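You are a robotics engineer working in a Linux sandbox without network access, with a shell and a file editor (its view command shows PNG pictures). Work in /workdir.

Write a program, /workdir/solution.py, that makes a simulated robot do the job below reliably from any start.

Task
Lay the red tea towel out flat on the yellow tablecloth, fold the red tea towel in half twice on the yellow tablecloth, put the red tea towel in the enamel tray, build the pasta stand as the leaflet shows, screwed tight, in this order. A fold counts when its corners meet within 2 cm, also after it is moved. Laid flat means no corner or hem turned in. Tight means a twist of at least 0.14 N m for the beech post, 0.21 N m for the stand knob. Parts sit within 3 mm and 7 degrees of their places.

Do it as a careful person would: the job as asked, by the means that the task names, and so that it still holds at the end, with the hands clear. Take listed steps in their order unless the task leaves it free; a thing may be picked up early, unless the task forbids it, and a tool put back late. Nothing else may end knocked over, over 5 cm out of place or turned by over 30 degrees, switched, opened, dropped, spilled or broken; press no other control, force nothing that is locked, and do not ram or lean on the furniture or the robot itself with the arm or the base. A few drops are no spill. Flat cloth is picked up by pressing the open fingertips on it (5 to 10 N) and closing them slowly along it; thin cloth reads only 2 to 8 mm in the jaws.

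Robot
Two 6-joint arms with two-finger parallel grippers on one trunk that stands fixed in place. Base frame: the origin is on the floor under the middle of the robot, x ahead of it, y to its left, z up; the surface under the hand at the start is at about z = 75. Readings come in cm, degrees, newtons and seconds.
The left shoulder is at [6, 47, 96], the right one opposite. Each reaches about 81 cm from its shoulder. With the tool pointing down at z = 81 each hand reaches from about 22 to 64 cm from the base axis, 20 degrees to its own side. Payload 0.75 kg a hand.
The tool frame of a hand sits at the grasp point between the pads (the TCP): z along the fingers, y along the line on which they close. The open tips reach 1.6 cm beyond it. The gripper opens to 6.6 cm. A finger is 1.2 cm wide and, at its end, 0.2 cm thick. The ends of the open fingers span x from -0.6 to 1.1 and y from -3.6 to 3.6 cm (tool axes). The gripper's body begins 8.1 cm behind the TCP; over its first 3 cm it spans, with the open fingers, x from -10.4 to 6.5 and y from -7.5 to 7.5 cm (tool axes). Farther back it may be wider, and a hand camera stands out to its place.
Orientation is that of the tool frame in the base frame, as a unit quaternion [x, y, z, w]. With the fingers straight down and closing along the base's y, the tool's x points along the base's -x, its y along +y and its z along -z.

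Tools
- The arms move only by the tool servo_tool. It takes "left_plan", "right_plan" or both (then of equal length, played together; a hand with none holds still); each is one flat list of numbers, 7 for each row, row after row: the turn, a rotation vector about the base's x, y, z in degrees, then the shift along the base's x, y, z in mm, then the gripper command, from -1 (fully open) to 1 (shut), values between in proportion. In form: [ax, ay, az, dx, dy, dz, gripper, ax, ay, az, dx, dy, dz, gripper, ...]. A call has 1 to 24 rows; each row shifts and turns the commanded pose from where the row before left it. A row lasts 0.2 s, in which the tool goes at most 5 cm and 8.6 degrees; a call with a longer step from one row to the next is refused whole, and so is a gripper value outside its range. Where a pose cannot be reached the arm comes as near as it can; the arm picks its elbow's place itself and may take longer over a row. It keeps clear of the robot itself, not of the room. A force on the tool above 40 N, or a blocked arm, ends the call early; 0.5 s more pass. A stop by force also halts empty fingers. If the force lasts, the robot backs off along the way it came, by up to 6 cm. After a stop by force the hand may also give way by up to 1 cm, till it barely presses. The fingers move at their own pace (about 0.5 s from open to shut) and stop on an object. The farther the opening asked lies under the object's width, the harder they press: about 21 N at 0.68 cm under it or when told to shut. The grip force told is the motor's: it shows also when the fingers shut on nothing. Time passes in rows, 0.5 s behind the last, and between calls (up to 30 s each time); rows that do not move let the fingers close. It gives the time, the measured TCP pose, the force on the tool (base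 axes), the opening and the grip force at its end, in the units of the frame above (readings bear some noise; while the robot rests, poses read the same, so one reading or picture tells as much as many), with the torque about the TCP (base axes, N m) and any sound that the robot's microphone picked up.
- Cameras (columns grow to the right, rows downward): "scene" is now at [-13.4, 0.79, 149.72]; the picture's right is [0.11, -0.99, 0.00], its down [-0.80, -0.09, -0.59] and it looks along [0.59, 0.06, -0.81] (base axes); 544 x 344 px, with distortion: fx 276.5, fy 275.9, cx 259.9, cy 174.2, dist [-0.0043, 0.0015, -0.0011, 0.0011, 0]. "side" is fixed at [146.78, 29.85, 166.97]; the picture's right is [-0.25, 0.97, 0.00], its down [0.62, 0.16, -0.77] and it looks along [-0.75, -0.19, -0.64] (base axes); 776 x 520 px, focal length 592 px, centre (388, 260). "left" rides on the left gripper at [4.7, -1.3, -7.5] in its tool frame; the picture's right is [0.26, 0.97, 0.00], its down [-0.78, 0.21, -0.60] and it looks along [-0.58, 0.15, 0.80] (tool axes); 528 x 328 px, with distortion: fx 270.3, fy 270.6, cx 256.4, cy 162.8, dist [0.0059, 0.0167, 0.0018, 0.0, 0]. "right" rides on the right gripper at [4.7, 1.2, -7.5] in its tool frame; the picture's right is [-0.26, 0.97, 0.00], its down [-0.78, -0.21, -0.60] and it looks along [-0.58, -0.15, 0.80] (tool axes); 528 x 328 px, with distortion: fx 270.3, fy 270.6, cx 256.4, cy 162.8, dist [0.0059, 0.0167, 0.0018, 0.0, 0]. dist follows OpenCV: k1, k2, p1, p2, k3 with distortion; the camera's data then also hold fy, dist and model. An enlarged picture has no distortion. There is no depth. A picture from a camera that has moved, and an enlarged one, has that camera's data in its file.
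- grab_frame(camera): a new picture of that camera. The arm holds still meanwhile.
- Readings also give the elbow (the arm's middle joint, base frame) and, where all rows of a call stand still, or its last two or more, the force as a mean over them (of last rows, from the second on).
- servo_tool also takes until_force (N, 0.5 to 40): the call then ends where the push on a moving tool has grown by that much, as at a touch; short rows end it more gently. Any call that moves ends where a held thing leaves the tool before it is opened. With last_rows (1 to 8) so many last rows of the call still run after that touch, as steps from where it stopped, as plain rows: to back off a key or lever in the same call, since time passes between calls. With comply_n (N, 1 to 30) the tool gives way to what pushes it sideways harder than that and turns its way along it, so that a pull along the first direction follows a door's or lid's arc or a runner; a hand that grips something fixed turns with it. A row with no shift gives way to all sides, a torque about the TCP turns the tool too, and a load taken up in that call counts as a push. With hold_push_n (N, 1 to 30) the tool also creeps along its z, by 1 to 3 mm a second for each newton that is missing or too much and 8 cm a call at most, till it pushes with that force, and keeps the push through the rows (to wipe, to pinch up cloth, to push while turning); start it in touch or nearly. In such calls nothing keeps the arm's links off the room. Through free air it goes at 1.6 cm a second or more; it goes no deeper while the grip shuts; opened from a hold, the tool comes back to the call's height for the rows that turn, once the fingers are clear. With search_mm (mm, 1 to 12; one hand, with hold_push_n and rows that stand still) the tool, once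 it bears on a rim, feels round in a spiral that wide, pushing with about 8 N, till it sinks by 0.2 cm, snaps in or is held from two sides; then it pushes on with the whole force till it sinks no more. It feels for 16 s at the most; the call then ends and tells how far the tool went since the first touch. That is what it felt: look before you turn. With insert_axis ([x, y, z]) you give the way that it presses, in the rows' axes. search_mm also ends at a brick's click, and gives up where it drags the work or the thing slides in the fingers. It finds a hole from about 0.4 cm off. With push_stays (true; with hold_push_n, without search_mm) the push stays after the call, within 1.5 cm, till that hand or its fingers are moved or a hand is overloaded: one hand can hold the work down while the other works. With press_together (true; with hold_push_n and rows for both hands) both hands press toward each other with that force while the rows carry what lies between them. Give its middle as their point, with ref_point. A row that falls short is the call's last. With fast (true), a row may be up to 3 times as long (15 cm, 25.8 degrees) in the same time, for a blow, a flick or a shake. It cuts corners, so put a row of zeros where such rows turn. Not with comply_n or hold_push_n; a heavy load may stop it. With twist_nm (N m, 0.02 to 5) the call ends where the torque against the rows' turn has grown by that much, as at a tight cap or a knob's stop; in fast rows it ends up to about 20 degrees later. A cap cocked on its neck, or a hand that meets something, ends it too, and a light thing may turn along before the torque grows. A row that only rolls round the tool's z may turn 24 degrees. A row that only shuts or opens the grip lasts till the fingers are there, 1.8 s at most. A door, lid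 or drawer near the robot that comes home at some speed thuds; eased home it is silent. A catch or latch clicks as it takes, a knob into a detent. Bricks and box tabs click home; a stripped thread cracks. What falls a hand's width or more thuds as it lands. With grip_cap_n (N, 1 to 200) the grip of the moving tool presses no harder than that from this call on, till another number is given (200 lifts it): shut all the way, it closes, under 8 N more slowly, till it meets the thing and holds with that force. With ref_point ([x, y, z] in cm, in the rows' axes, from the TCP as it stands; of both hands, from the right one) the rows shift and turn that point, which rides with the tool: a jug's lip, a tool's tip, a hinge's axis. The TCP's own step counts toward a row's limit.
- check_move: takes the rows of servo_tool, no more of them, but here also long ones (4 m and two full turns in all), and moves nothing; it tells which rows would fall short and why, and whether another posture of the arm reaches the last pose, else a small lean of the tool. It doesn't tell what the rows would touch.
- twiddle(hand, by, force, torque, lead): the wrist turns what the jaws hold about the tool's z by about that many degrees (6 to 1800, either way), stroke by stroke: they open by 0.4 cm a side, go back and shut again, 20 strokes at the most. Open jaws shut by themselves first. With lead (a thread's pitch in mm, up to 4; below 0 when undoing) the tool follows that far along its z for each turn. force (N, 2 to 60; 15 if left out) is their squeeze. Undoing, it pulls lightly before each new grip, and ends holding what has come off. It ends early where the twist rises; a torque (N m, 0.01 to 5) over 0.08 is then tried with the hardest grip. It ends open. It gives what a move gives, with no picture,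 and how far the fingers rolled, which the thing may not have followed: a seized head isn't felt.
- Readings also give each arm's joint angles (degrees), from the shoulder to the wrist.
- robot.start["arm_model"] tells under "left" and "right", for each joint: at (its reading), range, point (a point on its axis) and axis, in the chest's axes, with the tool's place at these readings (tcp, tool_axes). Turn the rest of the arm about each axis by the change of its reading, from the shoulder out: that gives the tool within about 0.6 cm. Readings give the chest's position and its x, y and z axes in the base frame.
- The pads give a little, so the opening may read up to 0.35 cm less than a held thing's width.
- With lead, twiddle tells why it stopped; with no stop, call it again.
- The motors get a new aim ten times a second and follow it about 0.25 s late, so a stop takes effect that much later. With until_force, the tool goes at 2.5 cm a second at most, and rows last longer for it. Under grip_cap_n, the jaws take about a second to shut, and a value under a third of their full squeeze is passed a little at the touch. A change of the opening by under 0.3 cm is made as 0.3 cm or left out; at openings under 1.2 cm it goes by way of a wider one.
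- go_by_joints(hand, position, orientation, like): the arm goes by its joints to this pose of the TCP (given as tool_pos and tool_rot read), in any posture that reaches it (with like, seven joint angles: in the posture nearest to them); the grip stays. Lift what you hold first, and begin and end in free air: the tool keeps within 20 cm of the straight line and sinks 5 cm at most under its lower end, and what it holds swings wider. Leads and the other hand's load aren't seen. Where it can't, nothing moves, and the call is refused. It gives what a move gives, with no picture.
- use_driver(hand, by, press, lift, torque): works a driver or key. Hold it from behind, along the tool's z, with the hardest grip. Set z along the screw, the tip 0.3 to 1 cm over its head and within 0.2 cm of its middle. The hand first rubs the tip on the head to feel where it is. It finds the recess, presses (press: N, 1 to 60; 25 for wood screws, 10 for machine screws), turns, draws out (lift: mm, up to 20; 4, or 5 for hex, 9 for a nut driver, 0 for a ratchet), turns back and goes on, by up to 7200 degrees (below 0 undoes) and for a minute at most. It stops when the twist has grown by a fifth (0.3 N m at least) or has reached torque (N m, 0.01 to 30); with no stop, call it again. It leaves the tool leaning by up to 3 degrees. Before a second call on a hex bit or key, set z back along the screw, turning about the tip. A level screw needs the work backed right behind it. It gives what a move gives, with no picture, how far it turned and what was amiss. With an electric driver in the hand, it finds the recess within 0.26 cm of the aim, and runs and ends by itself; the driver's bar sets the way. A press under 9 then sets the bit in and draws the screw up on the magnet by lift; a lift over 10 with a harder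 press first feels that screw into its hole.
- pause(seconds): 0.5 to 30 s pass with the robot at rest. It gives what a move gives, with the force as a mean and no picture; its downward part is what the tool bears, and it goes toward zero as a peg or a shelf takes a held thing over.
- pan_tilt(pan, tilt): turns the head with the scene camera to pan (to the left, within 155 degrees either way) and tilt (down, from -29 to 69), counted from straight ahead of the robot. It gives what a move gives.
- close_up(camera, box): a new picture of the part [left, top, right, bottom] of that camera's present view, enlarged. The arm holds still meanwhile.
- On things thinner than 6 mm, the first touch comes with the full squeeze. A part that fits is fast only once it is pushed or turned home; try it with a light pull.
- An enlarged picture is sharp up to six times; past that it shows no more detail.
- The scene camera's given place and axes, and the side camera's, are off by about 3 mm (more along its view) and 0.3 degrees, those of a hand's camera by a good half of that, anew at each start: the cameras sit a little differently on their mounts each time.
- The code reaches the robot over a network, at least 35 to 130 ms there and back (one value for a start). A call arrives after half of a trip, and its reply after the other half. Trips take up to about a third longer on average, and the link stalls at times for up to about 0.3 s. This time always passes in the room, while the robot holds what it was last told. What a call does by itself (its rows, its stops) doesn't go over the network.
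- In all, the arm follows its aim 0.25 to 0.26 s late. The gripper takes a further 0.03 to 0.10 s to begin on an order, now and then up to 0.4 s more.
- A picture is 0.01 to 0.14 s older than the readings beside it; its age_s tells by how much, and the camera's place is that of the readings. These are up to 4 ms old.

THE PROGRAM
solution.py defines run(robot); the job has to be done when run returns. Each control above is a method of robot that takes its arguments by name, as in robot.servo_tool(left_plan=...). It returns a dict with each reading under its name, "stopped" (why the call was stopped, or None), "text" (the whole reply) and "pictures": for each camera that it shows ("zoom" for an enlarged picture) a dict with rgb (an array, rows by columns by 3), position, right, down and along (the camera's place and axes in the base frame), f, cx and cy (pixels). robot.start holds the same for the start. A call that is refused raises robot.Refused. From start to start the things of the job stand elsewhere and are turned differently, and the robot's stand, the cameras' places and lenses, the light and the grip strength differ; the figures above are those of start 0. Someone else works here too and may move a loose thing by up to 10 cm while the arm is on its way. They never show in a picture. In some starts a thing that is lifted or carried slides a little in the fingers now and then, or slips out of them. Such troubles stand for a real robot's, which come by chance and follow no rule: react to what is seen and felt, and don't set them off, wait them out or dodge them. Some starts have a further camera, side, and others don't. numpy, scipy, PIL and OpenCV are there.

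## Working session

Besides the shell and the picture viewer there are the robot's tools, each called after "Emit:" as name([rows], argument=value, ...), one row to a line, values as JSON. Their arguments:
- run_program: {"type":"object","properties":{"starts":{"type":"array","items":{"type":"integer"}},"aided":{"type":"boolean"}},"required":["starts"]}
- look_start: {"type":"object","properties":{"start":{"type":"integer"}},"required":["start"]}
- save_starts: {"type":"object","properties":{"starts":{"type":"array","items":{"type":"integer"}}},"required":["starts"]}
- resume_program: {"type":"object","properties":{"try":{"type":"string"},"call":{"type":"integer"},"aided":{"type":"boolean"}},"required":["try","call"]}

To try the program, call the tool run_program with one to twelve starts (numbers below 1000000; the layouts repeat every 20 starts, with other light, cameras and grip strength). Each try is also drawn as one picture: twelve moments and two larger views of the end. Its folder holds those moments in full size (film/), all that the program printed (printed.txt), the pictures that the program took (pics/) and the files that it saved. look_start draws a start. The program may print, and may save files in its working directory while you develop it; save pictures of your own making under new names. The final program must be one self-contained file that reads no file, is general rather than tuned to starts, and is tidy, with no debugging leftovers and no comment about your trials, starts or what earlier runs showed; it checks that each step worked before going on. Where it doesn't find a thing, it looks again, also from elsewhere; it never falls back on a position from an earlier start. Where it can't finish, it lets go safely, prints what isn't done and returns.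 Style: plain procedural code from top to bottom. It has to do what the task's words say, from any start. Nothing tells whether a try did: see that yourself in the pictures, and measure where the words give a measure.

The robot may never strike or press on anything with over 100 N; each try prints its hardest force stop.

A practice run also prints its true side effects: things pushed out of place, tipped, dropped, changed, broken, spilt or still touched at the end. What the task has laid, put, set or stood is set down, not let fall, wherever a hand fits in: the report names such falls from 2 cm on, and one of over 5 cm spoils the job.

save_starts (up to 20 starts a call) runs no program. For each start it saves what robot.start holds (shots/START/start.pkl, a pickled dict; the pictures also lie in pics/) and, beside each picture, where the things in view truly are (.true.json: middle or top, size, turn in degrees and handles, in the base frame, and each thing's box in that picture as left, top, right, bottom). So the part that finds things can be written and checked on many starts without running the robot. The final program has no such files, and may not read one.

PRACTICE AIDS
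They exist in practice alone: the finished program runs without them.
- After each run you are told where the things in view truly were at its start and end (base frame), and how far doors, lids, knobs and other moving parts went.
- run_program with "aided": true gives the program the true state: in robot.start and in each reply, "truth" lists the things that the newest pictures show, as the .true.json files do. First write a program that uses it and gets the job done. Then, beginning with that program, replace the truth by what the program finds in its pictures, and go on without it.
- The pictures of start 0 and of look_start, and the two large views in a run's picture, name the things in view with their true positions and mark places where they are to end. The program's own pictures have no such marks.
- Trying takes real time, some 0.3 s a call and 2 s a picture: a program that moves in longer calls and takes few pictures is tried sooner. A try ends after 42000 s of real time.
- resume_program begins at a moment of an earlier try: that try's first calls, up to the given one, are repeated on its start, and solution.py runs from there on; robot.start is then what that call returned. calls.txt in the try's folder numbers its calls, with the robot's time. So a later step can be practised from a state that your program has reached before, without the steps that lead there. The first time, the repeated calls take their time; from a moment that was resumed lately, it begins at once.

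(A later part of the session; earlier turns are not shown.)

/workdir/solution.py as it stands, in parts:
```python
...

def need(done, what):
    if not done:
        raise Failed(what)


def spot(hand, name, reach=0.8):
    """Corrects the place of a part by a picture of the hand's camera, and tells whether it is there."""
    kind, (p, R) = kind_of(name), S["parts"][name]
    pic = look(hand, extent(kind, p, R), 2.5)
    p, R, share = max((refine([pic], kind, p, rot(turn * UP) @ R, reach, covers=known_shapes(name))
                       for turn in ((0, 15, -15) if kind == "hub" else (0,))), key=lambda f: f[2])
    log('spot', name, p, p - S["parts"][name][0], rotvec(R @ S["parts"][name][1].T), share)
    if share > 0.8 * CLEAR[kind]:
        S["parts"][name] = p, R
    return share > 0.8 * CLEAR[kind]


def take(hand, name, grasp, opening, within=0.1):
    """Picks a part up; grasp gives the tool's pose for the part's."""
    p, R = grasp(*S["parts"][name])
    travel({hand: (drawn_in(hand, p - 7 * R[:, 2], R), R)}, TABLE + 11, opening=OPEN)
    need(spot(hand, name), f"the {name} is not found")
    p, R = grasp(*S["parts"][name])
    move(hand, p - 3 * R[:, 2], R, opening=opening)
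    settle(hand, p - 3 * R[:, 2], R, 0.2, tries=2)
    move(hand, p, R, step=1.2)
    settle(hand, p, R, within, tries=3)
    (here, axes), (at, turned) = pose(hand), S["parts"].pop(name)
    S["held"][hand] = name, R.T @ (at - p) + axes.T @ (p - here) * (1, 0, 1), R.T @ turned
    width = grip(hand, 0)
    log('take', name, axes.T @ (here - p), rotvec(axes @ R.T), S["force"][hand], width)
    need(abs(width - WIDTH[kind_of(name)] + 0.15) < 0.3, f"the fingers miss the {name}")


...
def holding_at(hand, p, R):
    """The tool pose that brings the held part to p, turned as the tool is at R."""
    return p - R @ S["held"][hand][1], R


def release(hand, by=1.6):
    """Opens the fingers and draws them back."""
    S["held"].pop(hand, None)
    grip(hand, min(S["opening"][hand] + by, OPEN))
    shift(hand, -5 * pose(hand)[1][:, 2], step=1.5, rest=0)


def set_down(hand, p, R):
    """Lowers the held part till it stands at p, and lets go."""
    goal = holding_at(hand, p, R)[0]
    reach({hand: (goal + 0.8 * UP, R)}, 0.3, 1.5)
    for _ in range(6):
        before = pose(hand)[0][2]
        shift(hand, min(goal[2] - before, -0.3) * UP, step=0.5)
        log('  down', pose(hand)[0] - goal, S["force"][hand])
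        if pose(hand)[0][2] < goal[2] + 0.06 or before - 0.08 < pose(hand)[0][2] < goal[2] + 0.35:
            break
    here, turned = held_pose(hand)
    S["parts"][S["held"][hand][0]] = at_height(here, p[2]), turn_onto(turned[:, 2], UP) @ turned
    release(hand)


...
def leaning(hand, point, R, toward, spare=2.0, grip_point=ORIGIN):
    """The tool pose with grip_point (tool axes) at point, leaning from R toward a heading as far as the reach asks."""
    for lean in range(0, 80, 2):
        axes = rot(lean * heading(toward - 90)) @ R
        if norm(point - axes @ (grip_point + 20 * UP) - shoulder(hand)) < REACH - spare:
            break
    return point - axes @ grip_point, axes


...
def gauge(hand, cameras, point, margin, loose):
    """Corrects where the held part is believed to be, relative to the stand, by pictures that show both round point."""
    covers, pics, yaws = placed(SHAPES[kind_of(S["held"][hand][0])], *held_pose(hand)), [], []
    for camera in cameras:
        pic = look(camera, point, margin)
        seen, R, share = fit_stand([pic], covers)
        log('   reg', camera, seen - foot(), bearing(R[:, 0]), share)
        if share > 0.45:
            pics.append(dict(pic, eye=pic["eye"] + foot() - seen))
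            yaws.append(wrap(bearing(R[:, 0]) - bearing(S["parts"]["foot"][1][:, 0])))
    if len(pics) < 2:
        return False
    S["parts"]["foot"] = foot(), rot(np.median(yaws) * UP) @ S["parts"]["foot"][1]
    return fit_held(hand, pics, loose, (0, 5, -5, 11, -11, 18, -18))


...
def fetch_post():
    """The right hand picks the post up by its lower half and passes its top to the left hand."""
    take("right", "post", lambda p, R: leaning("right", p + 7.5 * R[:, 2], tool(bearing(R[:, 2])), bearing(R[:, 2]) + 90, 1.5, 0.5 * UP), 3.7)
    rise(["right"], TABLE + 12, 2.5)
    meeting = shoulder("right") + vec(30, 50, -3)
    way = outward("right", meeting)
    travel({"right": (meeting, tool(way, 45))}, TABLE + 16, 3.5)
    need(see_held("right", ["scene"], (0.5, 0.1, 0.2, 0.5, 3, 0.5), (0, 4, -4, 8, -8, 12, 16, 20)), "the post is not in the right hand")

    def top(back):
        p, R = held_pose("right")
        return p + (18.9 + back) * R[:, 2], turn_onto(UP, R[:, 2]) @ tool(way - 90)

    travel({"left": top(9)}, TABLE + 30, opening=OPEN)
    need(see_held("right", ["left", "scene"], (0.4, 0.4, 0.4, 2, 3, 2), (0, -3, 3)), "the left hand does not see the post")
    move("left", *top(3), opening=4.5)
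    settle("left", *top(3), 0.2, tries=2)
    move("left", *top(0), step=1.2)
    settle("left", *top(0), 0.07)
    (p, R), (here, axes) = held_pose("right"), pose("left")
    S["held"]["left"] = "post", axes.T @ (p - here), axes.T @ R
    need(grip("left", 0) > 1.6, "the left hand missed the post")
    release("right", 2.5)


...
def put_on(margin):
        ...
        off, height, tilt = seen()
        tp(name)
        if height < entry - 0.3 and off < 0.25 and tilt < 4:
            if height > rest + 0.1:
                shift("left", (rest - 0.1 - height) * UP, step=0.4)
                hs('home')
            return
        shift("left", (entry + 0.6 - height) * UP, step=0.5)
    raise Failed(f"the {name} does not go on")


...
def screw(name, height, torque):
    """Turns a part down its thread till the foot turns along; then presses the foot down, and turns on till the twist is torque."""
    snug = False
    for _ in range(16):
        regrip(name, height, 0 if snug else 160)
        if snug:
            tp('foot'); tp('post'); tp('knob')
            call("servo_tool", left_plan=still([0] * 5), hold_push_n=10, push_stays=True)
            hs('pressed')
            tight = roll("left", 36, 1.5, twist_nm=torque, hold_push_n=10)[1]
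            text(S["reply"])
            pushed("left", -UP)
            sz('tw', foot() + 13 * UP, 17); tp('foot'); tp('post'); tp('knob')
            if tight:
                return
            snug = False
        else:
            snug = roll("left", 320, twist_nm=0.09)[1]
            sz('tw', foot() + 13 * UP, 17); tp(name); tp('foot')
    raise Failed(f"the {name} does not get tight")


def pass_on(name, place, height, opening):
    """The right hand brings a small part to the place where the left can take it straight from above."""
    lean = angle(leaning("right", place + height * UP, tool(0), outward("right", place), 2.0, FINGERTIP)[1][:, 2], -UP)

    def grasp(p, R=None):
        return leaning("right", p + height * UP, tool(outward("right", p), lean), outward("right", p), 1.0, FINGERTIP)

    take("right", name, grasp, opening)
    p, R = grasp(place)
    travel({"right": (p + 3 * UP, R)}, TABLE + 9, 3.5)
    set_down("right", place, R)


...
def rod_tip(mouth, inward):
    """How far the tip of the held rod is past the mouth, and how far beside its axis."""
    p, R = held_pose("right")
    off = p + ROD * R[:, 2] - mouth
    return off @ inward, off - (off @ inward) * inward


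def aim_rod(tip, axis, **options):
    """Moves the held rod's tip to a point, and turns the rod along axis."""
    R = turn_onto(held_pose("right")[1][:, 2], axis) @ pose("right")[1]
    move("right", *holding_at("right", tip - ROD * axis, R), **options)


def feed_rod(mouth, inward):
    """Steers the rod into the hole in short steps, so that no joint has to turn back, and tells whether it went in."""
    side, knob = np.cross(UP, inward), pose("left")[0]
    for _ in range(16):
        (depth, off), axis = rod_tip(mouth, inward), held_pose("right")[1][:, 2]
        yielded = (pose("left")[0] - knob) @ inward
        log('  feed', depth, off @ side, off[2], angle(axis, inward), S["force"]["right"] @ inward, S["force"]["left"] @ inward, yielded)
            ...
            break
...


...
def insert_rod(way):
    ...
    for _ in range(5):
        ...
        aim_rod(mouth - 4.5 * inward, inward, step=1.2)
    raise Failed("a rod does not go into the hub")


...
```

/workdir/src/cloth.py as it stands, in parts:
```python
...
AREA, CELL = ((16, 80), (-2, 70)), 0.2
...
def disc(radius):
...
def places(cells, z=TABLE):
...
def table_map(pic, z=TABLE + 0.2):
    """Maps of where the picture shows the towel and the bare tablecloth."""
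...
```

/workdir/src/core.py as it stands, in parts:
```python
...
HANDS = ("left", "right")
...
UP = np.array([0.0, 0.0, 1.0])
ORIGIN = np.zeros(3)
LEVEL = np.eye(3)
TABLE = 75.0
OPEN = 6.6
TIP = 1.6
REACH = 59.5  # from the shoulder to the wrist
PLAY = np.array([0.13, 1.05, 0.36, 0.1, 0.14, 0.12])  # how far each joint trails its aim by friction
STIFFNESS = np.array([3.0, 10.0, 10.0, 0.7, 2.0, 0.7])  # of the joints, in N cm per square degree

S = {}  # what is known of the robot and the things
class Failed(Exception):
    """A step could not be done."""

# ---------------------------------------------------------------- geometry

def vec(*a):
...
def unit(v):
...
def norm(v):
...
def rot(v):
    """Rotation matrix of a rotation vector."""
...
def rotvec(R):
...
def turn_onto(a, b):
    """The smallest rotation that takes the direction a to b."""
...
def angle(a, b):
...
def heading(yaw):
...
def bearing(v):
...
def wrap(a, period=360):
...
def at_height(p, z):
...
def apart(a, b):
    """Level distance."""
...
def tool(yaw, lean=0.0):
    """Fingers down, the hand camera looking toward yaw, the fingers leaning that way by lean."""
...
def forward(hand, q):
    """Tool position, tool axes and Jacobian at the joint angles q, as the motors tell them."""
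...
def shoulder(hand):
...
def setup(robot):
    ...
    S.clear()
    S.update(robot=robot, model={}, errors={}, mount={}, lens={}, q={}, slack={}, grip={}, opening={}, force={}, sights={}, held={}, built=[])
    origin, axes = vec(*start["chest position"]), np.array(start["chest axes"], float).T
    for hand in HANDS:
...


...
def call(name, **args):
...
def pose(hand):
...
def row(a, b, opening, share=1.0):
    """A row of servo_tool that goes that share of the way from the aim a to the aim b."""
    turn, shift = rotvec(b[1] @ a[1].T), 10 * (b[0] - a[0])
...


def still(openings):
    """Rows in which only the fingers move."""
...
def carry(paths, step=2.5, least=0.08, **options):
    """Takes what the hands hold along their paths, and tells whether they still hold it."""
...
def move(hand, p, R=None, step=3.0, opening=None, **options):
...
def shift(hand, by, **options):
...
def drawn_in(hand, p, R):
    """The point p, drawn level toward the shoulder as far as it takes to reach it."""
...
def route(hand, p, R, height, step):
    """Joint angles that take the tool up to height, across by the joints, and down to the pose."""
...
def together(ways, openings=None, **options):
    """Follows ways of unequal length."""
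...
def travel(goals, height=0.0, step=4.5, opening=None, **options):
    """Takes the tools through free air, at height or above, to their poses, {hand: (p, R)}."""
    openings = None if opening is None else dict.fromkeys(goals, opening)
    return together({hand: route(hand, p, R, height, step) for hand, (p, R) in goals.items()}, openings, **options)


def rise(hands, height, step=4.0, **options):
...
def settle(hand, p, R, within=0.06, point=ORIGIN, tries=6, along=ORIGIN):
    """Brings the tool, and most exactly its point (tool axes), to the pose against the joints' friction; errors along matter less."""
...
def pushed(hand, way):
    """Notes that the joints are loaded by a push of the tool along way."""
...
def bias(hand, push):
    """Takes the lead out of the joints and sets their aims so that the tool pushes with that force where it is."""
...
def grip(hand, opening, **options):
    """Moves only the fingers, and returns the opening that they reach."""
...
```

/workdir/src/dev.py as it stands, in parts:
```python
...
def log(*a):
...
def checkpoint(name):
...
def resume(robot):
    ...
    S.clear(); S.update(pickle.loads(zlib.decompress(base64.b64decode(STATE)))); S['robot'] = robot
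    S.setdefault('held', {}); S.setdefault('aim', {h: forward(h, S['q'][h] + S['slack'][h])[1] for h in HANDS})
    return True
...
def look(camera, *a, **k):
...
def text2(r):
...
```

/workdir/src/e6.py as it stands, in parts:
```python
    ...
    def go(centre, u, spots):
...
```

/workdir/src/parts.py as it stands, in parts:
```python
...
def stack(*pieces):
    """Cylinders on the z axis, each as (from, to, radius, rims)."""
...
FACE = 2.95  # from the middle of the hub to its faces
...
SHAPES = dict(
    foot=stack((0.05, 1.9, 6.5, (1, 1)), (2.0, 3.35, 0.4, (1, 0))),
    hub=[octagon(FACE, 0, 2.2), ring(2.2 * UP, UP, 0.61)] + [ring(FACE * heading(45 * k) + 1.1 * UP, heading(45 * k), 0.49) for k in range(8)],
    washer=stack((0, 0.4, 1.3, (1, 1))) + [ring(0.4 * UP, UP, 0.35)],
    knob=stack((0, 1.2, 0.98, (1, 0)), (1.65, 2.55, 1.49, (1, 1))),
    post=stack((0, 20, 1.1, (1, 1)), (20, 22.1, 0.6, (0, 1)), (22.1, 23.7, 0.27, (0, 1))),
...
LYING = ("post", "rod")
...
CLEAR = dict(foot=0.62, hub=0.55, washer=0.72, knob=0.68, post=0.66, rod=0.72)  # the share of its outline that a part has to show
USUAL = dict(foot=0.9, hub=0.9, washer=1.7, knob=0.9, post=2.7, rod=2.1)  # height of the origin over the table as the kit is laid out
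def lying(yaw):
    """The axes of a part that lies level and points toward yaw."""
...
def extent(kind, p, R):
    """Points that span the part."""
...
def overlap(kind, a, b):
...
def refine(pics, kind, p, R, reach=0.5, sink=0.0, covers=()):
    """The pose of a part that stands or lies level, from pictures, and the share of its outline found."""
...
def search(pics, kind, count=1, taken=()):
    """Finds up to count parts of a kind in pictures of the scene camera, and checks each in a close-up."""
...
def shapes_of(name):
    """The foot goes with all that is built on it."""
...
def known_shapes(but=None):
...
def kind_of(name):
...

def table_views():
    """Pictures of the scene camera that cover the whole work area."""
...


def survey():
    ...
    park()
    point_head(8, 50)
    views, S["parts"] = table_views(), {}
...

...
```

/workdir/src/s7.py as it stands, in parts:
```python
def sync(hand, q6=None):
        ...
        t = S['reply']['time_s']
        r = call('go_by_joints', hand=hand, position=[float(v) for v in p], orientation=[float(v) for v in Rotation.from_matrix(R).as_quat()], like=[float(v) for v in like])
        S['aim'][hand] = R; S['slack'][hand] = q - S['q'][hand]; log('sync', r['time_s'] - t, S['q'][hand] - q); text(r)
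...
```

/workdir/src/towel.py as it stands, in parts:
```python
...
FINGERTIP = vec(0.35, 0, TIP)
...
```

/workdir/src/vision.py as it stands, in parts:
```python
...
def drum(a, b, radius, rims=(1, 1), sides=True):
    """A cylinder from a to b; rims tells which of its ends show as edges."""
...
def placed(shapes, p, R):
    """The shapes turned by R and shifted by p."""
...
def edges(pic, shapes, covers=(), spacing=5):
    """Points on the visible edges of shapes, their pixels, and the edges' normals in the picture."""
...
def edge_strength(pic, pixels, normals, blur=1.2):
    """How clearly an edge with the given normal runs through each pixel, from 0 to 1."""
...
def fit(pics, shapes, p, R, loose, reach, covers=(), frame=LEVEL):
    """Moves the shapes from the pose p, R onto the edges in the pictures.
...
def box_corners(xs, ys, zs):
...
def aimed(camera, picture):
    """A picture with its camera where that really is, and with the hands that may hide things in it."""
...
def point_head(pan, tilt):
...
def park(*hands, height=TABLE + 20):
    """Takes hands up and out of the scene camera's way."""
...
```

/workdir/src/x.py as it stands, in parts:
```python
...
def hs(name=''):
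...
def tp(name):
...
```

```bash
cd /workdir && cat > src/stand.py <<'E'


# ---------------------------------------------------------------- handling the parts

WIDTH = dict(foot=0.8, post=2.2, hub=2 * FACE, washer=2.6, knob=3.0, rod=1.0)  # between the fingers
BOARD = 0.9  # the height of the board on which the kit is laid out


def find(name):
    """Searches the table for a part that is not where it was, from several head positions."""
    kind = kind_of(name)
    park(*(hand for hand in HANDS if not holds(hand) or S["held"][hand][0] != "stand"), height=TABLE + 31 * bool(S["built"]))
    for pan, tilt in ((None, None), (-15, 58), (25, 58), (0, 40)):
        if pan is not None:
            point_head(pan, tilt)
        others = [pose for other, pose in S["parts"].items() if kind_of(other) == kind]
        found = search(table_views(), kind, 1, others) or search(table_views(), kind)
        if found:
            break
    if pan is not None:
        point_head(*HEAD)
    need(found, f"the {kind} is not found")
    S["parts"] = {other: pose for other, pose in S["parts"].items() if kind_of(other) != kind or not overlap(kind, pose, found[0])}
    S["parts"][name] = found[0]
    S["strays"].add(name)


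def spot(hand, name):
    """Corrects the place of a part by a picture of the hand's camera, and tells whether it is there.

    Of a part that has strayed only the scene camera's line of sight is known: it may lie on the board or beside it.
    """
    kind, (p, R), eye = kind_of(name), S["parts"][name], S["lens"]["scene"]["eye"]
    pic, lowest = look(hand, extent(kind, p, R), 3), TABLE + WIDTH[kind] / 2 * (kind in LYING)
    levels = {p[2], lowest, lowest + BOARD} if name in S["strays"] else {p[2]}
    fits = []
    for start in (eye + (p - eye) * (z - eye[2]) / (p[2] - eye[2]) for z in levels):
        for turn in (0, 15, -15) if kind == "hub" else (0,):
            seen, axes, share = refine([pic], kind, start, rot(turn * UP) @ R, 0.8, covers=known_shapes(name))
            fits.append((share - 0.2 * norm(seen - start), share, seen, axes))
    _, share, seen, axes = max(fits, key=lambda f: f[0])
    log('spot', name, seen, seen - p, rotvec(axes @ R.T), share)
    S["parts"][name] = seen, axes
    S["strays"].discard(name)
    return share > 0.8 * CLEAR[kind]


def take(hand, name, grasp, opening, within=0.1, height=11):
    """Picks a part up; grasp gives the tool's pose for the part's."""
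    if name not in S["parts"]:
        find(name)
    p, R = grasp(*S["parts"][name])
    travel({hand: (drawn_in(hand, p - 7 * R[:, 2], R), R)}, TABLE + height, opening=OPEN)
    there = spot(hand, name)
    at, turned = S["parts"].pop(name)
    need(there, f"the {kind_of(name)} is not where it was")
    p, R = grasp(at, turned)
    move(hand, p - 3 * R[:, 2], R, opening=opening)
    settle(hand, p - 3 * R[:, 2], R, 0.25, tries=2)
    if not move(hand, p, R, step=1.2)["stopped"]:
        settle(hand, p, R, within, tries=3)
        here, axes = pose(hand)
        S["held"][hand] = name, R.T @ (at - p) + axes.T @ (p - here) * (1, 0, 1), R.T @ turned
        grip(hand, 0)
        log('take', name, axes.T @ (here - p), rotvec(axes @ R.T), S["force"][hand], S["opening"][hand])
    if not holds(hand):
        release(hand)
        raise Failed(f"the fingers miss the {kind_of(name)}")


def holds(hand):
    """Whether the fingers are as far apart as the part that they should hold."""
    name = S["held"].get(hand, [""])[0]
    return bool(name) and abs(S["opening"][hand] - WIDTH.get(kind_of(name), WIDTH["knob"]) + 0.15) < 0.35


def held_pose(hand):
    (p, R), (_, at, turned) = pose(hand), S["held"][hand]
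    return p + R @ at, R @ turned


def holding_at(hand, p, R):
    """The tool pose that brings the held part to p, turned as the tool is at R."""
    return p - R @ S["held"][hand][1], R


def release(hand, by=1.6):
    """Opens the fingers and draws them back."""
    S["held"].pop(hand, None)
    grip(hand, min(max(S["opening"][hand] + by, 2.5), OPEN))
    shift(hand, -5 * pose(hand)[1][:, 2], step=1.5, rest=0)


def set_down(hand, p, R):
    """Lowers the held part till it stands at p, and lets go."""
    name, goal = S["held"][hand][0], holding_at(hand, p, R)[0]
    reach({hand: (goal + 0.9 * UP, R)}, 0.3, 1.5)
    for _ in range(6):
        before = pose(hand)[0][2]
        shift(hand, min(goal[2] - before, -0.3) * UP, step=0.5)
        log('  down', pose(hand)[0] - goal, S["force"][hand])
        if pose(hand)[0][2] < goal[2] + 0.06 or before - 0.08 < pose(hand)[0][2] < goal[2] + 0.35:
            break
    here, turned = held_pose(hand)
    S["parts"][name] = at_height(here, p[2]), turn_onto(turned[:, 2], UP) @ turned
    release(hand)


def outward(hand, p):
    return bearing(p - shoulder(hand))


def leaning(hand, point, R, toward, spare=2.0, grip_point=ORIGIN):
    """The tool pose with grip_point (tool axes) at point, leaning from R toward a heading as far as the reach asks."""
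    for lean in range(0, 80, 2):
        axes = rot(lean * heading(toward - 90)) @ R
        if norm(point - axes @ (grip_point + 20 * UP) - shoulder(hand)) < REACH - spare:
            break
    return point - axes @ grip_point, axes


def fit_held(hand, pics, loose, swings=(0,)):
    """Corrects how the part lies in the hand by pictures of it; it may have slid, or swung round the closing line by one of swings."""
    name, (p, R), (here, axes) = S["held"][hand][0], held_pose(hand), pose(hand)
    shapes, covers, pivot, best = SHAPES[kind_of(name)], known_shapes(), here + 0.8 * axes[:, 2], (p, R, 0.0)
    for reach, swing in ((reach, swing) for reach in (0.7, 1.8) for swing in swings):
        turn = rot(swing * axes[:, 1])
        found = fit(pics, shapes, pivot + turn @ (p - pivot), turn @ R, loose, reach, covers, axes)[:3]
        best = max(best, found, key=lambda f: f[2] - 0.05 * norm(f[0] - p))
        if best[2] > CLEAR[kind_of(name)] + 0.08 * (reach < 1 and swing != swings[-1]):
            break
    seen, R, share, _ = fit(pics, shapes, *best[:2], loose, 0.3, covers, axes)
    log('held', name, seen - foot(), 'by', axes.T @ (seen - p), 'at', axes.T @ (seen - here), 'axis', axes.T @ R[:, 2], 'tilt', angle(R[:, 2], UP), share)
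    if share > 0.65 * CLEAR[kind_of(name)]:
        S["held"][hand] = name, axes.T @ (seen - here), axes.T @ R
    return share > 0.65 * CLEAR[kind_of(name)]


def see_held(hand, cameras, loose, swings):
    kind = kind_of(S["held"][hand][0])
    pics = [look(camera, extent(kind, *held_pose(hand)), 1.5 + 0.2 * max(swings)) for camera in cameras]
    need(holds(hand) and fit_held(hand, pics, loose, swings), f"the {kind} is not seen in the {hand} hand")


def line_up(hand, p, axis, within=0.06):
    """Brings the held part to p, and its axis along axis."""
    R, at = turn_onto(held_pose(hand)[1][:, 2], axis) @ pose(hand)[1], S["held"][hand][1]
    if norm(p - R @ at - pose(hand)[0]) > 0.5:
        move(hand, p - R @ at, R, step=1.2)
    return settle(hand, p - R @ at, R, within, at, along=axis)


def roll(hand, by, step=23.5, **options):
    """Turns the tool about its own axis by the last joint alone; tells how far it went, and whether it was stopped."""
    n, before = min(int(abs(by) / step) + 1, 24), S["q"][hand][5]
    rows = row((ORIGIN, LEVEL), (ORIGIN, rot(S["aim"][hand][:, 2] * by / n)), S["grip"][hand]) * n
    reply = call("servo_tool", **{hand + "_plan": rows}, **options)
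    log('  roll', by, before - S["q"][hand][5], reply[hand + "_moment"], S["force"][hand], pose(hand)[0], rotvec(turn_onto(pose(hand)[1][:, 2], -UP)), S["opening"][hand])
    return before - S["q"][hand][5], bool(reply["stopped"])


def wind_to(hand, joint):
    """Rolls the free hand till its last joint has that angle; after this it is known exactly how the tool is aimed."""
    q = np.r_[S["q"][hand][:5], joint] - SAG
    p, R, _ = forward(hand, q)
    call("go_by_joints", hand=hand, position=p.tolist(), orientation=Rotation.from_matrix(R).as_quat().tolist(), like=np.insert(q, 2, 0).tolist())
    S["aim"][hand], S["slack"][hand] = R, np.zeros(6)


# ---------------------------------------------------------------- seeing the stand

ENTRY = dict(post=3.4, hub=24.35, washer=25.9, knob=25.9)  # the height over the table at which a part meets what it goes on
SEAT = dict(post=2.2, hub=22.2, washer=24.4, knob=24.8)  # and the height at which it ends
THREAD = 0.55  # how much higher a threaded part stands before it is turned
HOLES = SEAT["hub"] + 1.1
ROD, SOCKET, DROOP = 7.25, 1.63, 1.7  # half the length of a rod, how deep it goes into the hub, and how far it then hangs


def foot():
    return S["parts"]["foot"][0]


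def stand_yaw():
    return bearing(S["parts"]["foot"][1][:, 0])


def place_stand(p, yaw):
    S["parts"]["foot"] = at_height(p, TABLE), rot(yaw * UP)


def fit_stand(pic, height, covers=(), turns=(0,), reach=0.8):
    """Where a picture shows the stand, judged at that height, its yaw, and the share of its outline found; the hub may have turned by one of turns."""
    (p, R), best = S["parts"]["foot"], None
    shapes = placed(shapes_of("foot"), -height * UP, LEVEL)
    for turn in turns:
        found = fit([pic], shapes, p + height * UP, rot(turn * UP) @ R, (0.6, 0.6, 0.2, 0.5, 0.5, 4), reach, covers)[:3]
        best = max(best or found, found, key=lambda f: f[2])
        if best[2] > 0.75:
            break
    log('   stand', pic.get('hand'), best[0] - height * UP - p, bearing(best[1][:, 0]), angle(best[1][:, 2], UP), best[2])
    return best[0] - height * UP, bearing(best[1][:, 0]), best[2]


def spot_stand(height):
    """Corrects the place of the stand's top, which has that height, by the scene camera and then by the left hand's."""
    seen = False
    for camera, margin, turns, reach in (("scene", 7, (0, -9, 9, -18, 18), 1.8), ("left", 7, (0,), 0.4)):
        p, yaw, share = fit_stand(look(camera, [foot() + 2 * UP, foot() + (height - 3) * UP], margin), height, (), turns, reach)
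        if share > 0.5:
            place_stand(p, yaw)
            seen = True
    need(seen, "the stand is not seen")


def gauge(hand, cameras, point, margin, loose):
    """Corrects where the held part is believed to be, relative to the stand, by pictures that show both round point."""
    kind, pics = kind_of(S["held"][hand][0]), []
    for camera in cameras:
        pic = look(camera, point, margin)
        p, yaw, share = fit_stand(pic, point[2] - TABLE, placed(SHAPES[kind], *held_pose(hand)))
        if share > 0.45:
            place_stand(foot() if pics else p, yaw)
            pics.append(dict(pic, eye=pic["eye"] + foot() - p))
    swings = (0, 5, -5, 11, -11, 18, -18) if kind in LYING else (0,)
    need(holds(hand) and len(pics) > 1 and fit_held(hand, pics, loose, swings), f"the {kind} is not seen at the stand")


def socket(hole):
    """The mouth of one of the hub's eight holes, and the way into it."""
    out = heading(stand_yaw() + 45 * hole)
    return foot() + HOLES * UP + FACE * out, -out


def hanging(hole):
    """The axes of a rod in its hole; its own axis points outward."""
    return lying(stand_yaw() + 45 * hole) @ rot((0, DROOP, 0))


def note_rods():
    """Lets the rods that are in the hub count as things that hide others."""
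    p, R = S["parts"]["foot"]
    rods = [drum(socket(hole)[0], socket(hole)[0] + 13 * hanging(hole)[:, 2], 0.75, (0, 0), False) for hole in S["filled"]]
    S["built"] = [s for s in S["built"] if s["circles"] or s["lines"]] + placed(rods, -R.T @ p, R.T)


def see_rods():
    """For each hole, how clearly the scene camera shows a rod in it, from -1 to 1, and how far that rod stands out beyond its place."""
    pic = look("scene", foot() + HOLES * UP, 17)
    p, yaw, share = fit_stand(pic, HOLES, reach=1.5, turns=(0, -9, 9, -18, 18))
    need(share > 0.45, "the stand is not seen")
    place_stand(p, yaw)
    pic["eye"] = pic["eye"] + foot() - p
    covers = [s for s in placed(shapes_of("foot"), *S["parts"]["foot"]) if s["circles"] or s["lines"]]

    def shown(mouth, axis, low, high, rims=(0, 0)):
        _, pixels, normals = edges(pic, [drum(mouth + low * axis, mouth + high * axis, 0.5, rims)], covers, 2)
        return edge_strength(pic, pixels[:, None], normals[:, None])[0].mean() if len(pixels) > 5 else 0.3

    clear, out, end = np.zeros(8), np.zeros(8), 2 * ROD - SOCKET
    for hole in range(8):
        mouth, R = socket(hole)[0], hanging(hole)
        mouth, R, share, _ = fit([pic], stack((0.3, end - 0.5, 0.5, (0, 0))), mouth, R, (0.04, 0.04, 0, 1, 1, 0), 0.25, covers, R)
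        clear[hole] = np.clip(4 * share - 2, -1, 1) * (share > 0)
        out[hole] = max(np.arange(-0.6, 1.7, 0.05), key=lambda d: shown(mouth, R[:, 2], end + d - 1, end + d - 0.15, (0, 1))
                        - shown(mouth, R[:, 2], end + d + 0.15, end + d + 1))
    log('   see_rods', clear, out)
    return clear, out


# ---------------------------------------------------------------- building the stand

def building_site():
    """A bare place on the tablecloth where the left hand can work straight down and the right hand reaches the hub."""
    bare = table_map(look("scene", box_corners((22, 66), (0, 45), (TABLE,))), TABLE)["bare"].astype(np.uint8)
    room = cv2.distanceTransform(cv2.morphologyEx(bare, cv2.MORPH_CLOSE, disc(0.6)), cv2.DIST_L2, 5) * CELL
    points = places(np.dstack(np.indices(room.shape)))
    cost = np.linalg.norm(points - at_height(shoulder("left") + vec(36, -27, 0), TABLE), axis=-1) + 8 * np.maximum(8.7 - room, 0)
    return points[np.unravel_index(np.argmin(cost), cost.shape)]


def move_foot(site):
    """Lifts the foot by its stud to the building site; the arm rises only as it draws the load nearer."""
    take("left", "foot", lambda p, R: leaning("left", p + 2.35 * UP, tool(outward("left", p)), outward("left", p), 4.5, FINGERTIP), 3)
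    (p, R), toward = pose("left"), unit(at_height(site - pose("left")[0], 0))
    turned = rot(wrap(outward("left", site) - outward("left", p)) * UP) @ R
    path = [(p + 1.6 * UP + 0.3 * toward, R), (p + 3 * UP + 3 * toward, R), holding_at("left", site + 3.6 * UP, turned)]
    need(carry({"left": path}, 1.3, 0.3), "the foot has slipped")
    hs('moved')
    set_down("left", site, turned)
    p, yaw, share = fit_stand(look("scene", extent("foot", foot(), LEVEL), 3), 2, reach=2)
    if share < 0.45 or apart(p, site) > 3:
        del S["parts"]["foot"]
        raise Failed("the foot is not at its place")
    place_stand(p, 0)


def fetch_post():
    """The right hand picks the post up by its lower half and passes its top to the left hand."""
    if not holds("right"):
        take("right", "post", lambda p, R: leaning("right", p + 7.5 * R[:, 2], tool(bearing(R[:, 2])), bearing(R[:, 2]) + 90, 1.5, 0.5 * UP), 3.7)
        rise(["right"], TABLE + 12, 2.5)
    meeting = shoulder("right") + vec(30, 50, -3)
    way = outward("right", meeting)
    travel({"right": (meeting, tool(way, 45))}, TABLE + 16, 3.5)
    see_held("right", ["scene"], (0.5, 0.1, 0.2, 0.5, 3, 0.5), (0, 4, -4, 8, -8, 12, 16, 20))

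    def top(back):
        p, R = held_pose("right")
        return p + (18.9 + back) * R[:, 2], turn_onto(UP, R[:, 2]) @ tool(way - 90)

    travel({"left": top(9)}, TABLE + 30, opening=OPEN)
    see_held("right", ["left", "scene"], (0.4, 0.4, 0.4, 2, 3, 2), (0, -3, 3))
    move("left", *top(3), opening=4.5)
    settle("left", *top(3), 0.25, tries=2)
    move("left", *top(0), step=1.2)
    settle("left", *top(0), 0.08)
    (p, R), (here, axes) = held_pose("right"), pose("left")
    S["held"]["left"] = "post", axes.T @ (p - here), axes.T @ R
    grip("left", 0)
    if not holds("left"):
        release("left", 3)
        park("left", height=TABLE + 40)
        raise Failed("the left hand misses the post")
    release("right", 2.5)
    shift("right", -4 * heading(way), rest=0)


def pass_on(name, height, opening):
    """The right hand brings a small part to the place where the left can take it straight from above."""
    place = S["handy"]
    lean = angle(leaning("right", place + height * UP, tool(0), outward("right", place), 2.0, FINGERTIP)[1][:, 2], -UP)

    def grasp(p, R=None):
        return leaning("right", p + height * UP, tool(outward("right", p), lean), outward("right", p), 1.0, FINGERTIP)

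    if not holds("right"):
        take("right", name, grasp, opening)
    R = rot(wrap(outward("right", place) - outward("right", pose("right")[0])) * UP) @ pose("right")[1]
    travel({"right": holding_at("right", place + 3 * UP, R)}, TABLE + 9, 3.5)
    set_down("right", place, R)


def fetch(name):
    """The left hand takes a small part from above."""
    height, opening = dict(hub=(0.4, OPEN), washer=(0.1, 4), knob=(1.45, 4.5))[name]

    def grasp(p, R):
        yaw = outward("left", p) + 40
        yaw += wrap(bearing(R[:, 0]) - yaw, 45) * (name == "hub")
        return leaning("left", p + height * UP, tool(yaw), outward("left", p), 1.0, vec(0.2, 0, TIP))

    if name not in S["parts"] and not holds("right"):
        find(name)
    if holds("right") or apart(S["parts"][name][0], shoulder("left")) > 60:
        pass_on(name, height, opening)
    park("right")
    travel({"left": (drawn_in("left", at_height(S["parts"][name][0], TABLE + 30), tool(0)), tool(0))}, TABLE + 31)
    take("left", name, grasp, opening)


def put_on(name):
    """The left hand lowers its part onto the stand's axis, while the right hand's camera watches from the side."""
    entry, rest = ENTRY[name], SEAT[name] + THREAD * (name in ("post", "knob"))
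    loose = (0.3, 0.3, 0.3, *dict(post=(1, 1, 0), hub=(0.3, 1, 4)).get(name, ORIGIN))
    way, upright = outward("right", foot()), turn_onto(S["held"]["left"][2][:, 2], -UP)

    def seen():
        gauge("left", ("scene", "right", "left"), foot() + entry * UP, dict(post=7, hub=5).get(name, 4), loose)
        p, R = held_pose("left")
        return apart(p, foot()), p[2] - TABLE, angle(R[:, 2], UP)

    over = holding_at("left", foot() + (entry + 1.8) * UP, tool(40) @ upright)
    travel({"left": over}, over[0][2] + 2, 3.5)
    travel({"right": leaning("right", foot() + (entry + 1 + 4 * (name == "post")) * UP - 16 * heading(way), tool(way, 45), way)}, TABLE + 12, opening=OPEN)
    off, height, tilt = seen()
    for _ in range(5):
        for _ in range(4):
            line_up("left", foot() + (entry + 0.3) * UP, UP)
            off, height, tilt = seen()
            if off < 0.07 and tilt < 1.2:
                break
        shift("left", (max(entry - 0.6, rest - 0.1) - height) * UP, step=0.3)
        hs('down')
        off, height, tilt = seen()
        tp(name)
        if height < entry - 0.3 and off < 0.25 and tilt < 4:
            if height > rest + 0.1:
                shift("left", (rest - 0.1 - height) * UP, step=0.4)
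                hs('home')
            return
        shift("left", (entry + 0.6 - height) * UP, step=0.5)
    raise Failed(f"the {name} does not go on")


def seated(name):
    """Whether the scene camera shows a part on the stand at the height at which it belongs."""
    p = foot() + SEAT[name] * UP
    pic = look("scene", p + np.outer((-2, 3 + 20 * (name == "post")), UP), 4 + 4 * (name == "post"))
    seen, _, share = fit_stand(pic, SEAT[name], placed(SHAPES[name], p, S["parts"]["foot"][1]), reach=1.2)
    seen += SEAT[name] * UP
    fits = [fit([pic], SHAPES[name], seen + up * UP, S["parts"]["foot"][1], (0.04, 0.04, 0.4, 0.3, 0.3, 4), 0.2, known_shapes()) for up in (0, 0.5, 1)]
    at, _, found, _ = max(fits, key=lambda f: f[2])
    log('seated', name, at - seen, share, found)
    return at[2] - seen[2] < 0.3 and found > 0.5 * CLEAR[name]


def mount(name):
    """Brings a part and puts it on the stand."""
    if not holds("left"):
        fetch_post() if name == "post" else fetch(name)
    put_on(name)
    if name == "hub":
        place_stand(foot(), bearing(held_pose("left")[1][:, 0]))
    if name in ("hub", "washer"):
        release("left")
        need(seated(name), f"the {name} is not seated")
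    else:
        park("right")
    S["built"] = S["built"] + placed(SHAPES[name], SEAT[name] * UP, LEVEL)


def regrip(name, height, joint):
    """The left hand lets go of the stand's top, rolls till its last joint has that angle, and takes hold again, upright and leaning on it."""
    grip("left", WIDTH[name] + 1.6)
    wind_to("left", joint)
    for _ in range(2):
        spot_stand(height)
        R = turn_onto(pose("left")[1][:, 2], -UP) @ pose("left")[1]
        settle("left", foot() + height * UP - 0.12 * R[:, 0], R, 0.12, tries=4, along=0.8 * UP)
        bias("left", -4 * UP)
        if grip("left", 0) > WIDTH[name] - 0.5:
            S["held"]["left"] = "stand", ORIGIN, LEVEL
            return
        release("left", 4)
    raise Failed(f"the fingers miss the {name}")


def screw(name, height, torque):
    """Turns a part down its thread till it is snug; then presses the foot down, and turns on slowly till the twist is torque."""
    snug = False
    for _ in range(18):
        regrip(name, height, 0 if snug else 160)
        if not snug:
            snug = roll("left", 320, twist_nm=0.09)[1]
            look("scene", foot() + 13 * UP, 15); tp(name); tp('foot')
            continue
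        call("servo_tool", left_plan=still([0] * 5), hold_push_n=10, push_stays=True)
        hs('pressed')
        tight, snug = roll("left", 36, 1.5, twist_nm=torque, hold_push_n=10)[1], False
        text2(S["reply"])
        pushed("left", -UP)
        look("scene", foot() + 13 * UP, 15); tp('foot'); tp('post'); tp('knob')
        if tight:
            return
    raise Failed(f"the {name} does not get tight")


def hold_stand():
    """The left hand holds the stand by its knob, with its camera beside the hole that faces the right arm."""
    by = outward("right", foot()) + 55 - bearing(-pose("left")[1][:, 0])
    regrip("knob", SEAT["knob"] + 3.0, min(wrap(S["q"]["left"][5] + by - 90) + 90, 168))


def present(hole):
    """The left hand lifts the stand by its knob and turns it clockwise till the hole faces the right arm."""
    for _ in range(6):
        hold_stand()
        if S["filled"]:
            clear = see_rods()[0]
            steps = max(range(-3, 5), key=lambda k: clear[(np.array(S["filled"]) + k) % 8].sum() - 0.1 * abs(k))
            place_stand(foot(), stand_yaw() + 45 * steps)
        by = wrap(bearing(socket(hole)[1]) - outward("right", foot()) - 165) + 165
        if by < 15:
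            return
        p = pose("left")[0]
        bias("left", 9 * UP)
        move("left", p + 1.2 * UP, step=0.6, free=False)
        hs('lifted')
        place_stand(foot(), stand_yaw() - roll("left", min(by, 280), 15)[0])
        move("left", p - 0.1 * UP, step=0.4, free=False)
        bias("left", -4 * UP)
        hs('lowered')
    raise Failed("the stand does not turn")


def rod_tip(mouth, inward):
    """How far the tip of the held rod is past the mouth, and how far beside its axis."""
    p, R = held_pose("right")
    off = p + ROD * R[:, 2] - mouth
    return off @ inward, off - (off @ inward) * inward


def aim_rod(tip, axis, **options):
    """Moves the held rod's tip to a point, and turns the rod along axis."""
    R = turn_onto(held_pose("right")[1][:, 2], axis) @ pose("right")[1]
    move("right", *holding_at("right", tip - ROD * axis, R), **options)


def feed_rod(mouth, inward):
    """Steers the rod into the hole in short steps, so that no joint has to turn back, and tells whether it went in."""
    side, knob = np.cross(UP, inward), pose("left")[0]
    for _ in range(16):
        (depth, off), axis = rod_tip(mouth, inward), held_pose("right")[1][:, 2]
        yielded = (pose("left")[0] - knob) @ inward
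        log('  feed', depth, off @ side, off[2], angle(axis, inward), S["force"]["right"] @ inward, yielded)
        if yielded > 0.1 or depth > SOCKET + 0.4 or -0.45 < depth < -0.1 and norm(off) > 0.22 or not holds("right"):
            break
        kept = off if depth > -0.1 else (off @ side) * side * (abs(off @ side) < 0.04)
        step = 0.7 if 0.3 < depth < SOCKET - 0.6 else 0.35
        aim_rod(mouth + (depth + step) * inward + kept, inward if depth < -1 and angle(axis, inward) > 0.8 else axis, step=0.8, rest=0)
    return depth - yielded > SOCKET - 0.7


def fetch_rod():
    """The right hand takes the rod that lies nearest to the stand by its back end, with slanted fingers."""
    name = min((name for name in S["parts"] if kind_of(name) == "rod"), key=lambda name: apart(S["parts"][name][0], foot()), default="rod")
    if name not in S["parts"]:
        find(name)
    p, R = S["parts"][name]
    S["parts"][name] = p, lying(wrap(bearing(R[:, 2]) - outward("right", p), 180) + outward("right", p))

    def grasp(p, R):
        axes, low = tool(bearing(R[:, 2]), 43), p[2] < TABLE + USUAL["rod"] - 0.3
        return p - 3.5 * R[:, 2] - axes @ (vec(0.6, 0, 1.3) if low else vec(0.3, 0, 0.9)), axes

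    take("right", name, grasp, 2.8, 0.15)


def push_rod_home(hole, out):
    """The right hand's shut fingertips push in a rod that stands out by that much."""
    (mouth, inward), axis = socket(hole), hanging(hole)[:, 2]
    R = tool(bearing(inward), 43)
    end = mouth + (2 * ROD - SOCKET) * axis - R @ vec(0, 0, TIP)
    move("right", end + (out + 4) * axis, R, opening=0)
    for gap in np.linspace(out + 1.6, -0.2, 5):
        move("right", end + gap * axis, R, step=0.8, rest=0)
    shift("right", 4 * UP - 5 * inward, step=2, rest=0)


def insert_rod(hole):
    """The right hand slides a rod into a hole of the hub, which the left hand holds."""
    if not holds("right"):
        present(hole)
        fetch_rod()
    mouth, inward = socket(hole)
    travel({"right": holding_at("right", mouth - (ROD + 4.5) * inward, tool(bearing(inward), 43))}, TABLE + 16, 4)
    see_held("right", ["scene"], (0.4, 0.1, 0.3, 0.5, 4, 0.5), (0, 8, -8, 16, -16, 24, -24, 32, -32))
    aim_rod(mouth - 1.9 * inward, inward, step=1.2)
    gauge("right", ("scene", "left"), mouth - 3 * inward, 7, (0.3, 0.3, 0.3, 1.5, 1.5, 1.5))
    mouth, inward = socket(hole)
    if not feed_rod(mouth, inward):
        shift("right", -3 * inward, step=1)
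        raise Failed("a rod does not go into the hub")
    del S["held"]["right"]
    grip("right", 2.0)
    grip("right", 3.5)
    shift("right", 4.5 * UP - 7 * inward, step=2, rest=0)
    for _ in range(3):
        clear, out = (values[hole] for values in see_rods())
        tp('rod')
        need(clear > 0, "a rod has not stayed in the hub")
        if out < 0.22:
            break
        push_rod_home(hole, out)
    S["filled"].append(hole)
    note_rods()


def build_stand():
    S["handy"] = S["parts"]["hub"][0]
    park()
    attempt(move_foot, building_site())
    checkpoint('foot')
    attempt(mount, "post", tries=4)
    checkpoint('post')
    attempt(screw, "post", SEAT["post"] + 19.0, 0.2)
    checkpoint('tight')
    release("left")
    for name in ("hub", "washer", "knob"):
        attempt(mount, name, tries=4)
        checkpoint(name)
    attempt(screw, "knob", SEAT["knob"] + 3.25, 0.29)
    checkpoint('screwed')
    insert_rods()


def insert_rods():
    if not S["filled"]:
        spot_stand(HOLES)
        place_stand(foot(), outward("right", foot()) + 170 + (stand_yaw() - outward("right", foot()) - 170) % 45)
    for hole in (0, 2, 4, 6, 7, 1, 3, 5):
        if hole not in S["filled"]:
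            attempt(insert_rod, hole, tries=6)
            checkpoint('rod%d' % hole)
    release("left")
    park(height=TABLE + 31)
    clear, out = see_rods()
    tp('rod')
    need(clear.min() > -0.5, "a rod is missing")
E
python3 - <<'E'
s=open('/workdir/src/core.py').read()
s=s.replace('''# ---------------------------------------------------------------- geometry
''','''def need(done, what):
    if not done:
        raise Failed(what)


def attempt(step, *args, tries=3):
    """Does a step, and begins it again if it fails."""
    for _ in range(tries - 1):
        try:
            return step(*args)
        except Failed as problem:
            print(f"Trying again: {problem}.")
            log('AGAIN', problem)
    return step(*args)


# ---------------------------------------------------------------- geometry
''')
s=s.replace("STIFFNESS = ","SAG = np.array([0, 1.0, 0, 0, 0, 0])  # how far each joint hangs under its aim\nSTIFFNESS = ")
s=s.replace("held={}, built=[])","held={},\n             built=[], filled=[], strays=set())")
s=s.replace('''    return together({hand: route(hand, p, R, height, step) for hand, (p, R) in goals.items()}, openings, **options)
''','''    reply = together({hand: route(hand, p, R, height, step) for hand, (p, R) in goals.items()}, openings, **options)
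    need(not reply["stopped"], "an arm was stopped on its way")
''')
open('/workdir/src/core.py','w').write(s)
s=open('/workdir/src/parts.py').read()
s=s.replace("point_head(8, 50)","point_head(*HEAD)").replace("def table_views():","HEAD = 8, 50  # pan and tilt from which the scene camera sees the whole work area\n\n\ndef table_views():")
open('/workdir/src/parts.py','w').write(s)
s=open('/workdir/src/dev.py').read()
s=s.replace("S.setdefault('held', {});","S.setdefault('held', {}); S.setdefault('built', []); S.setdefault('filled', []); S.setdefault('strays', set());")
open('/workdir/src/dev.py','w').write(s)
E
cat src/s1.py src/s2.py; grep -n . runs/038_start0/calls.txt | sed -n 10,16p; cat runs/038_start0/log.txt | head -5 | cut -c1-200; ls runs/038_start0/cp*
```

```text
def run(robot):
    fresh(robot); S['held'] = {}
    m = see_towel(); tray = tray_in(m['pic']); c = places(np.argwhere(m['towel']).mean(0))
    hover({'left': fingertips('left', c, 1.2, -30)}, OPEN); press({'left': 0}, 7); close_along({'left': ORIGIN}, 7); hs('p')
    t = tray[0]
    carry({'left': [fingertips('left', p, h, -10) for p, h in ((c, 5), (c, 27), (t, 27), (t, 4))]}, 3.5); let_go('left'); rise(['left'], TABLE + 15)
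    checkpoint('towel')
    move_foot(vec(43, 20.5, TABLE)); aside('left'); sz('foot', vec(43, 20, 78)); tp('foot'); log(S['parts']['foot'][0]); checkpoint('foot')
    fetch_post(); sz('post', vec(38, 5, 98), 25); tp('post'); checkpoint('handed')
    f = S['parts']['foot'][0]; R = tool(outward('left', f))
    travel({'left': holding_at('left', f + 5 * UP, R)}, TABLE + 28, 3)
    fit_held('left', ['left', 'scene'], (0.3, 0.3, 0.3, 2, 2, 0.1)); spot('left', 'foot'); sz('over', f + 10 * UP, 20); tp('post'); log(held_pose('left')[0]); checkpoint('over')

def run(robot):
    resume(robot)
    move_foot(vec(43, 20.5, TABLE)); aside('left'); sz('foot', vec(43, 20, 78)); tp('foot'); log(S['parts']['foot'][0]); checkpoint('foot')
    fetch_post(); sz('post', vec(38, 5, 98), 25); tp('post'); checkpoint('handed')
    f = S['parts']['foot'][0]; R = tool(outward('left', f))
    travel({'left': holding_at('left', f + 5 * UP, R)}, TABLE + 28, 3)
    fit_held('left', ['left', 'scene'], (0.3, 0.3, 0.3, 2, 2, 0.1)); spot('left', 'foot'); sz('over', f + 10 * UP, 20); tp('post'); log(held_pose('left')[0]); checkpoint('over')
10:10 26.5 s servo_tool
11:11 27.5 s servo_tool
12:12 28.7 s servo_tool
13:13 30.3 s servo_tool
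14:14 33.7 s servo_tool
15:15 33.8 s close_up
16:16 35.1 s servo_tool
[10#7 26]     bear left [46.9 27.7 75.2] t0.02 o6.59 F[-1.2  0.6  4.5] right [ 27.7 -14.5  97.8] t1.00 o6.59 F[4.6 6.  1.5]
[12#8 34]     bear left [46.9 27.7 75.2] t0.04 o6.59 F[-1.8  1.1 10.3] right [ 27.7 -14.5  97.8] t1.00 o6.59 F[4.3 6.  1.1]
[21#9 106]     bear left [47.2 27.8 75.1] t0.22 o0.72 F[1.5 1.7 9.8] right [ 27.7 -14.5  97.8] t1.01 o6.59 F[4.5 6.1 1.5]
[21#9 106]     p left [47.2 27.8 75.1] t0.22 o0.72 F[1.5 1.7 9.8] right [ 27.7 -14.5  97.8] t1.01 o6.59 F[4.5 6.1 1.5]
[30#13 158] checkpoint towel
runs/038_start0/cp_foot.pkl
runs/038_start0/cp_handed.pkl
runs/038_start0/cp_over.pkl
runs/038_start0/cp_towel.pkl
```

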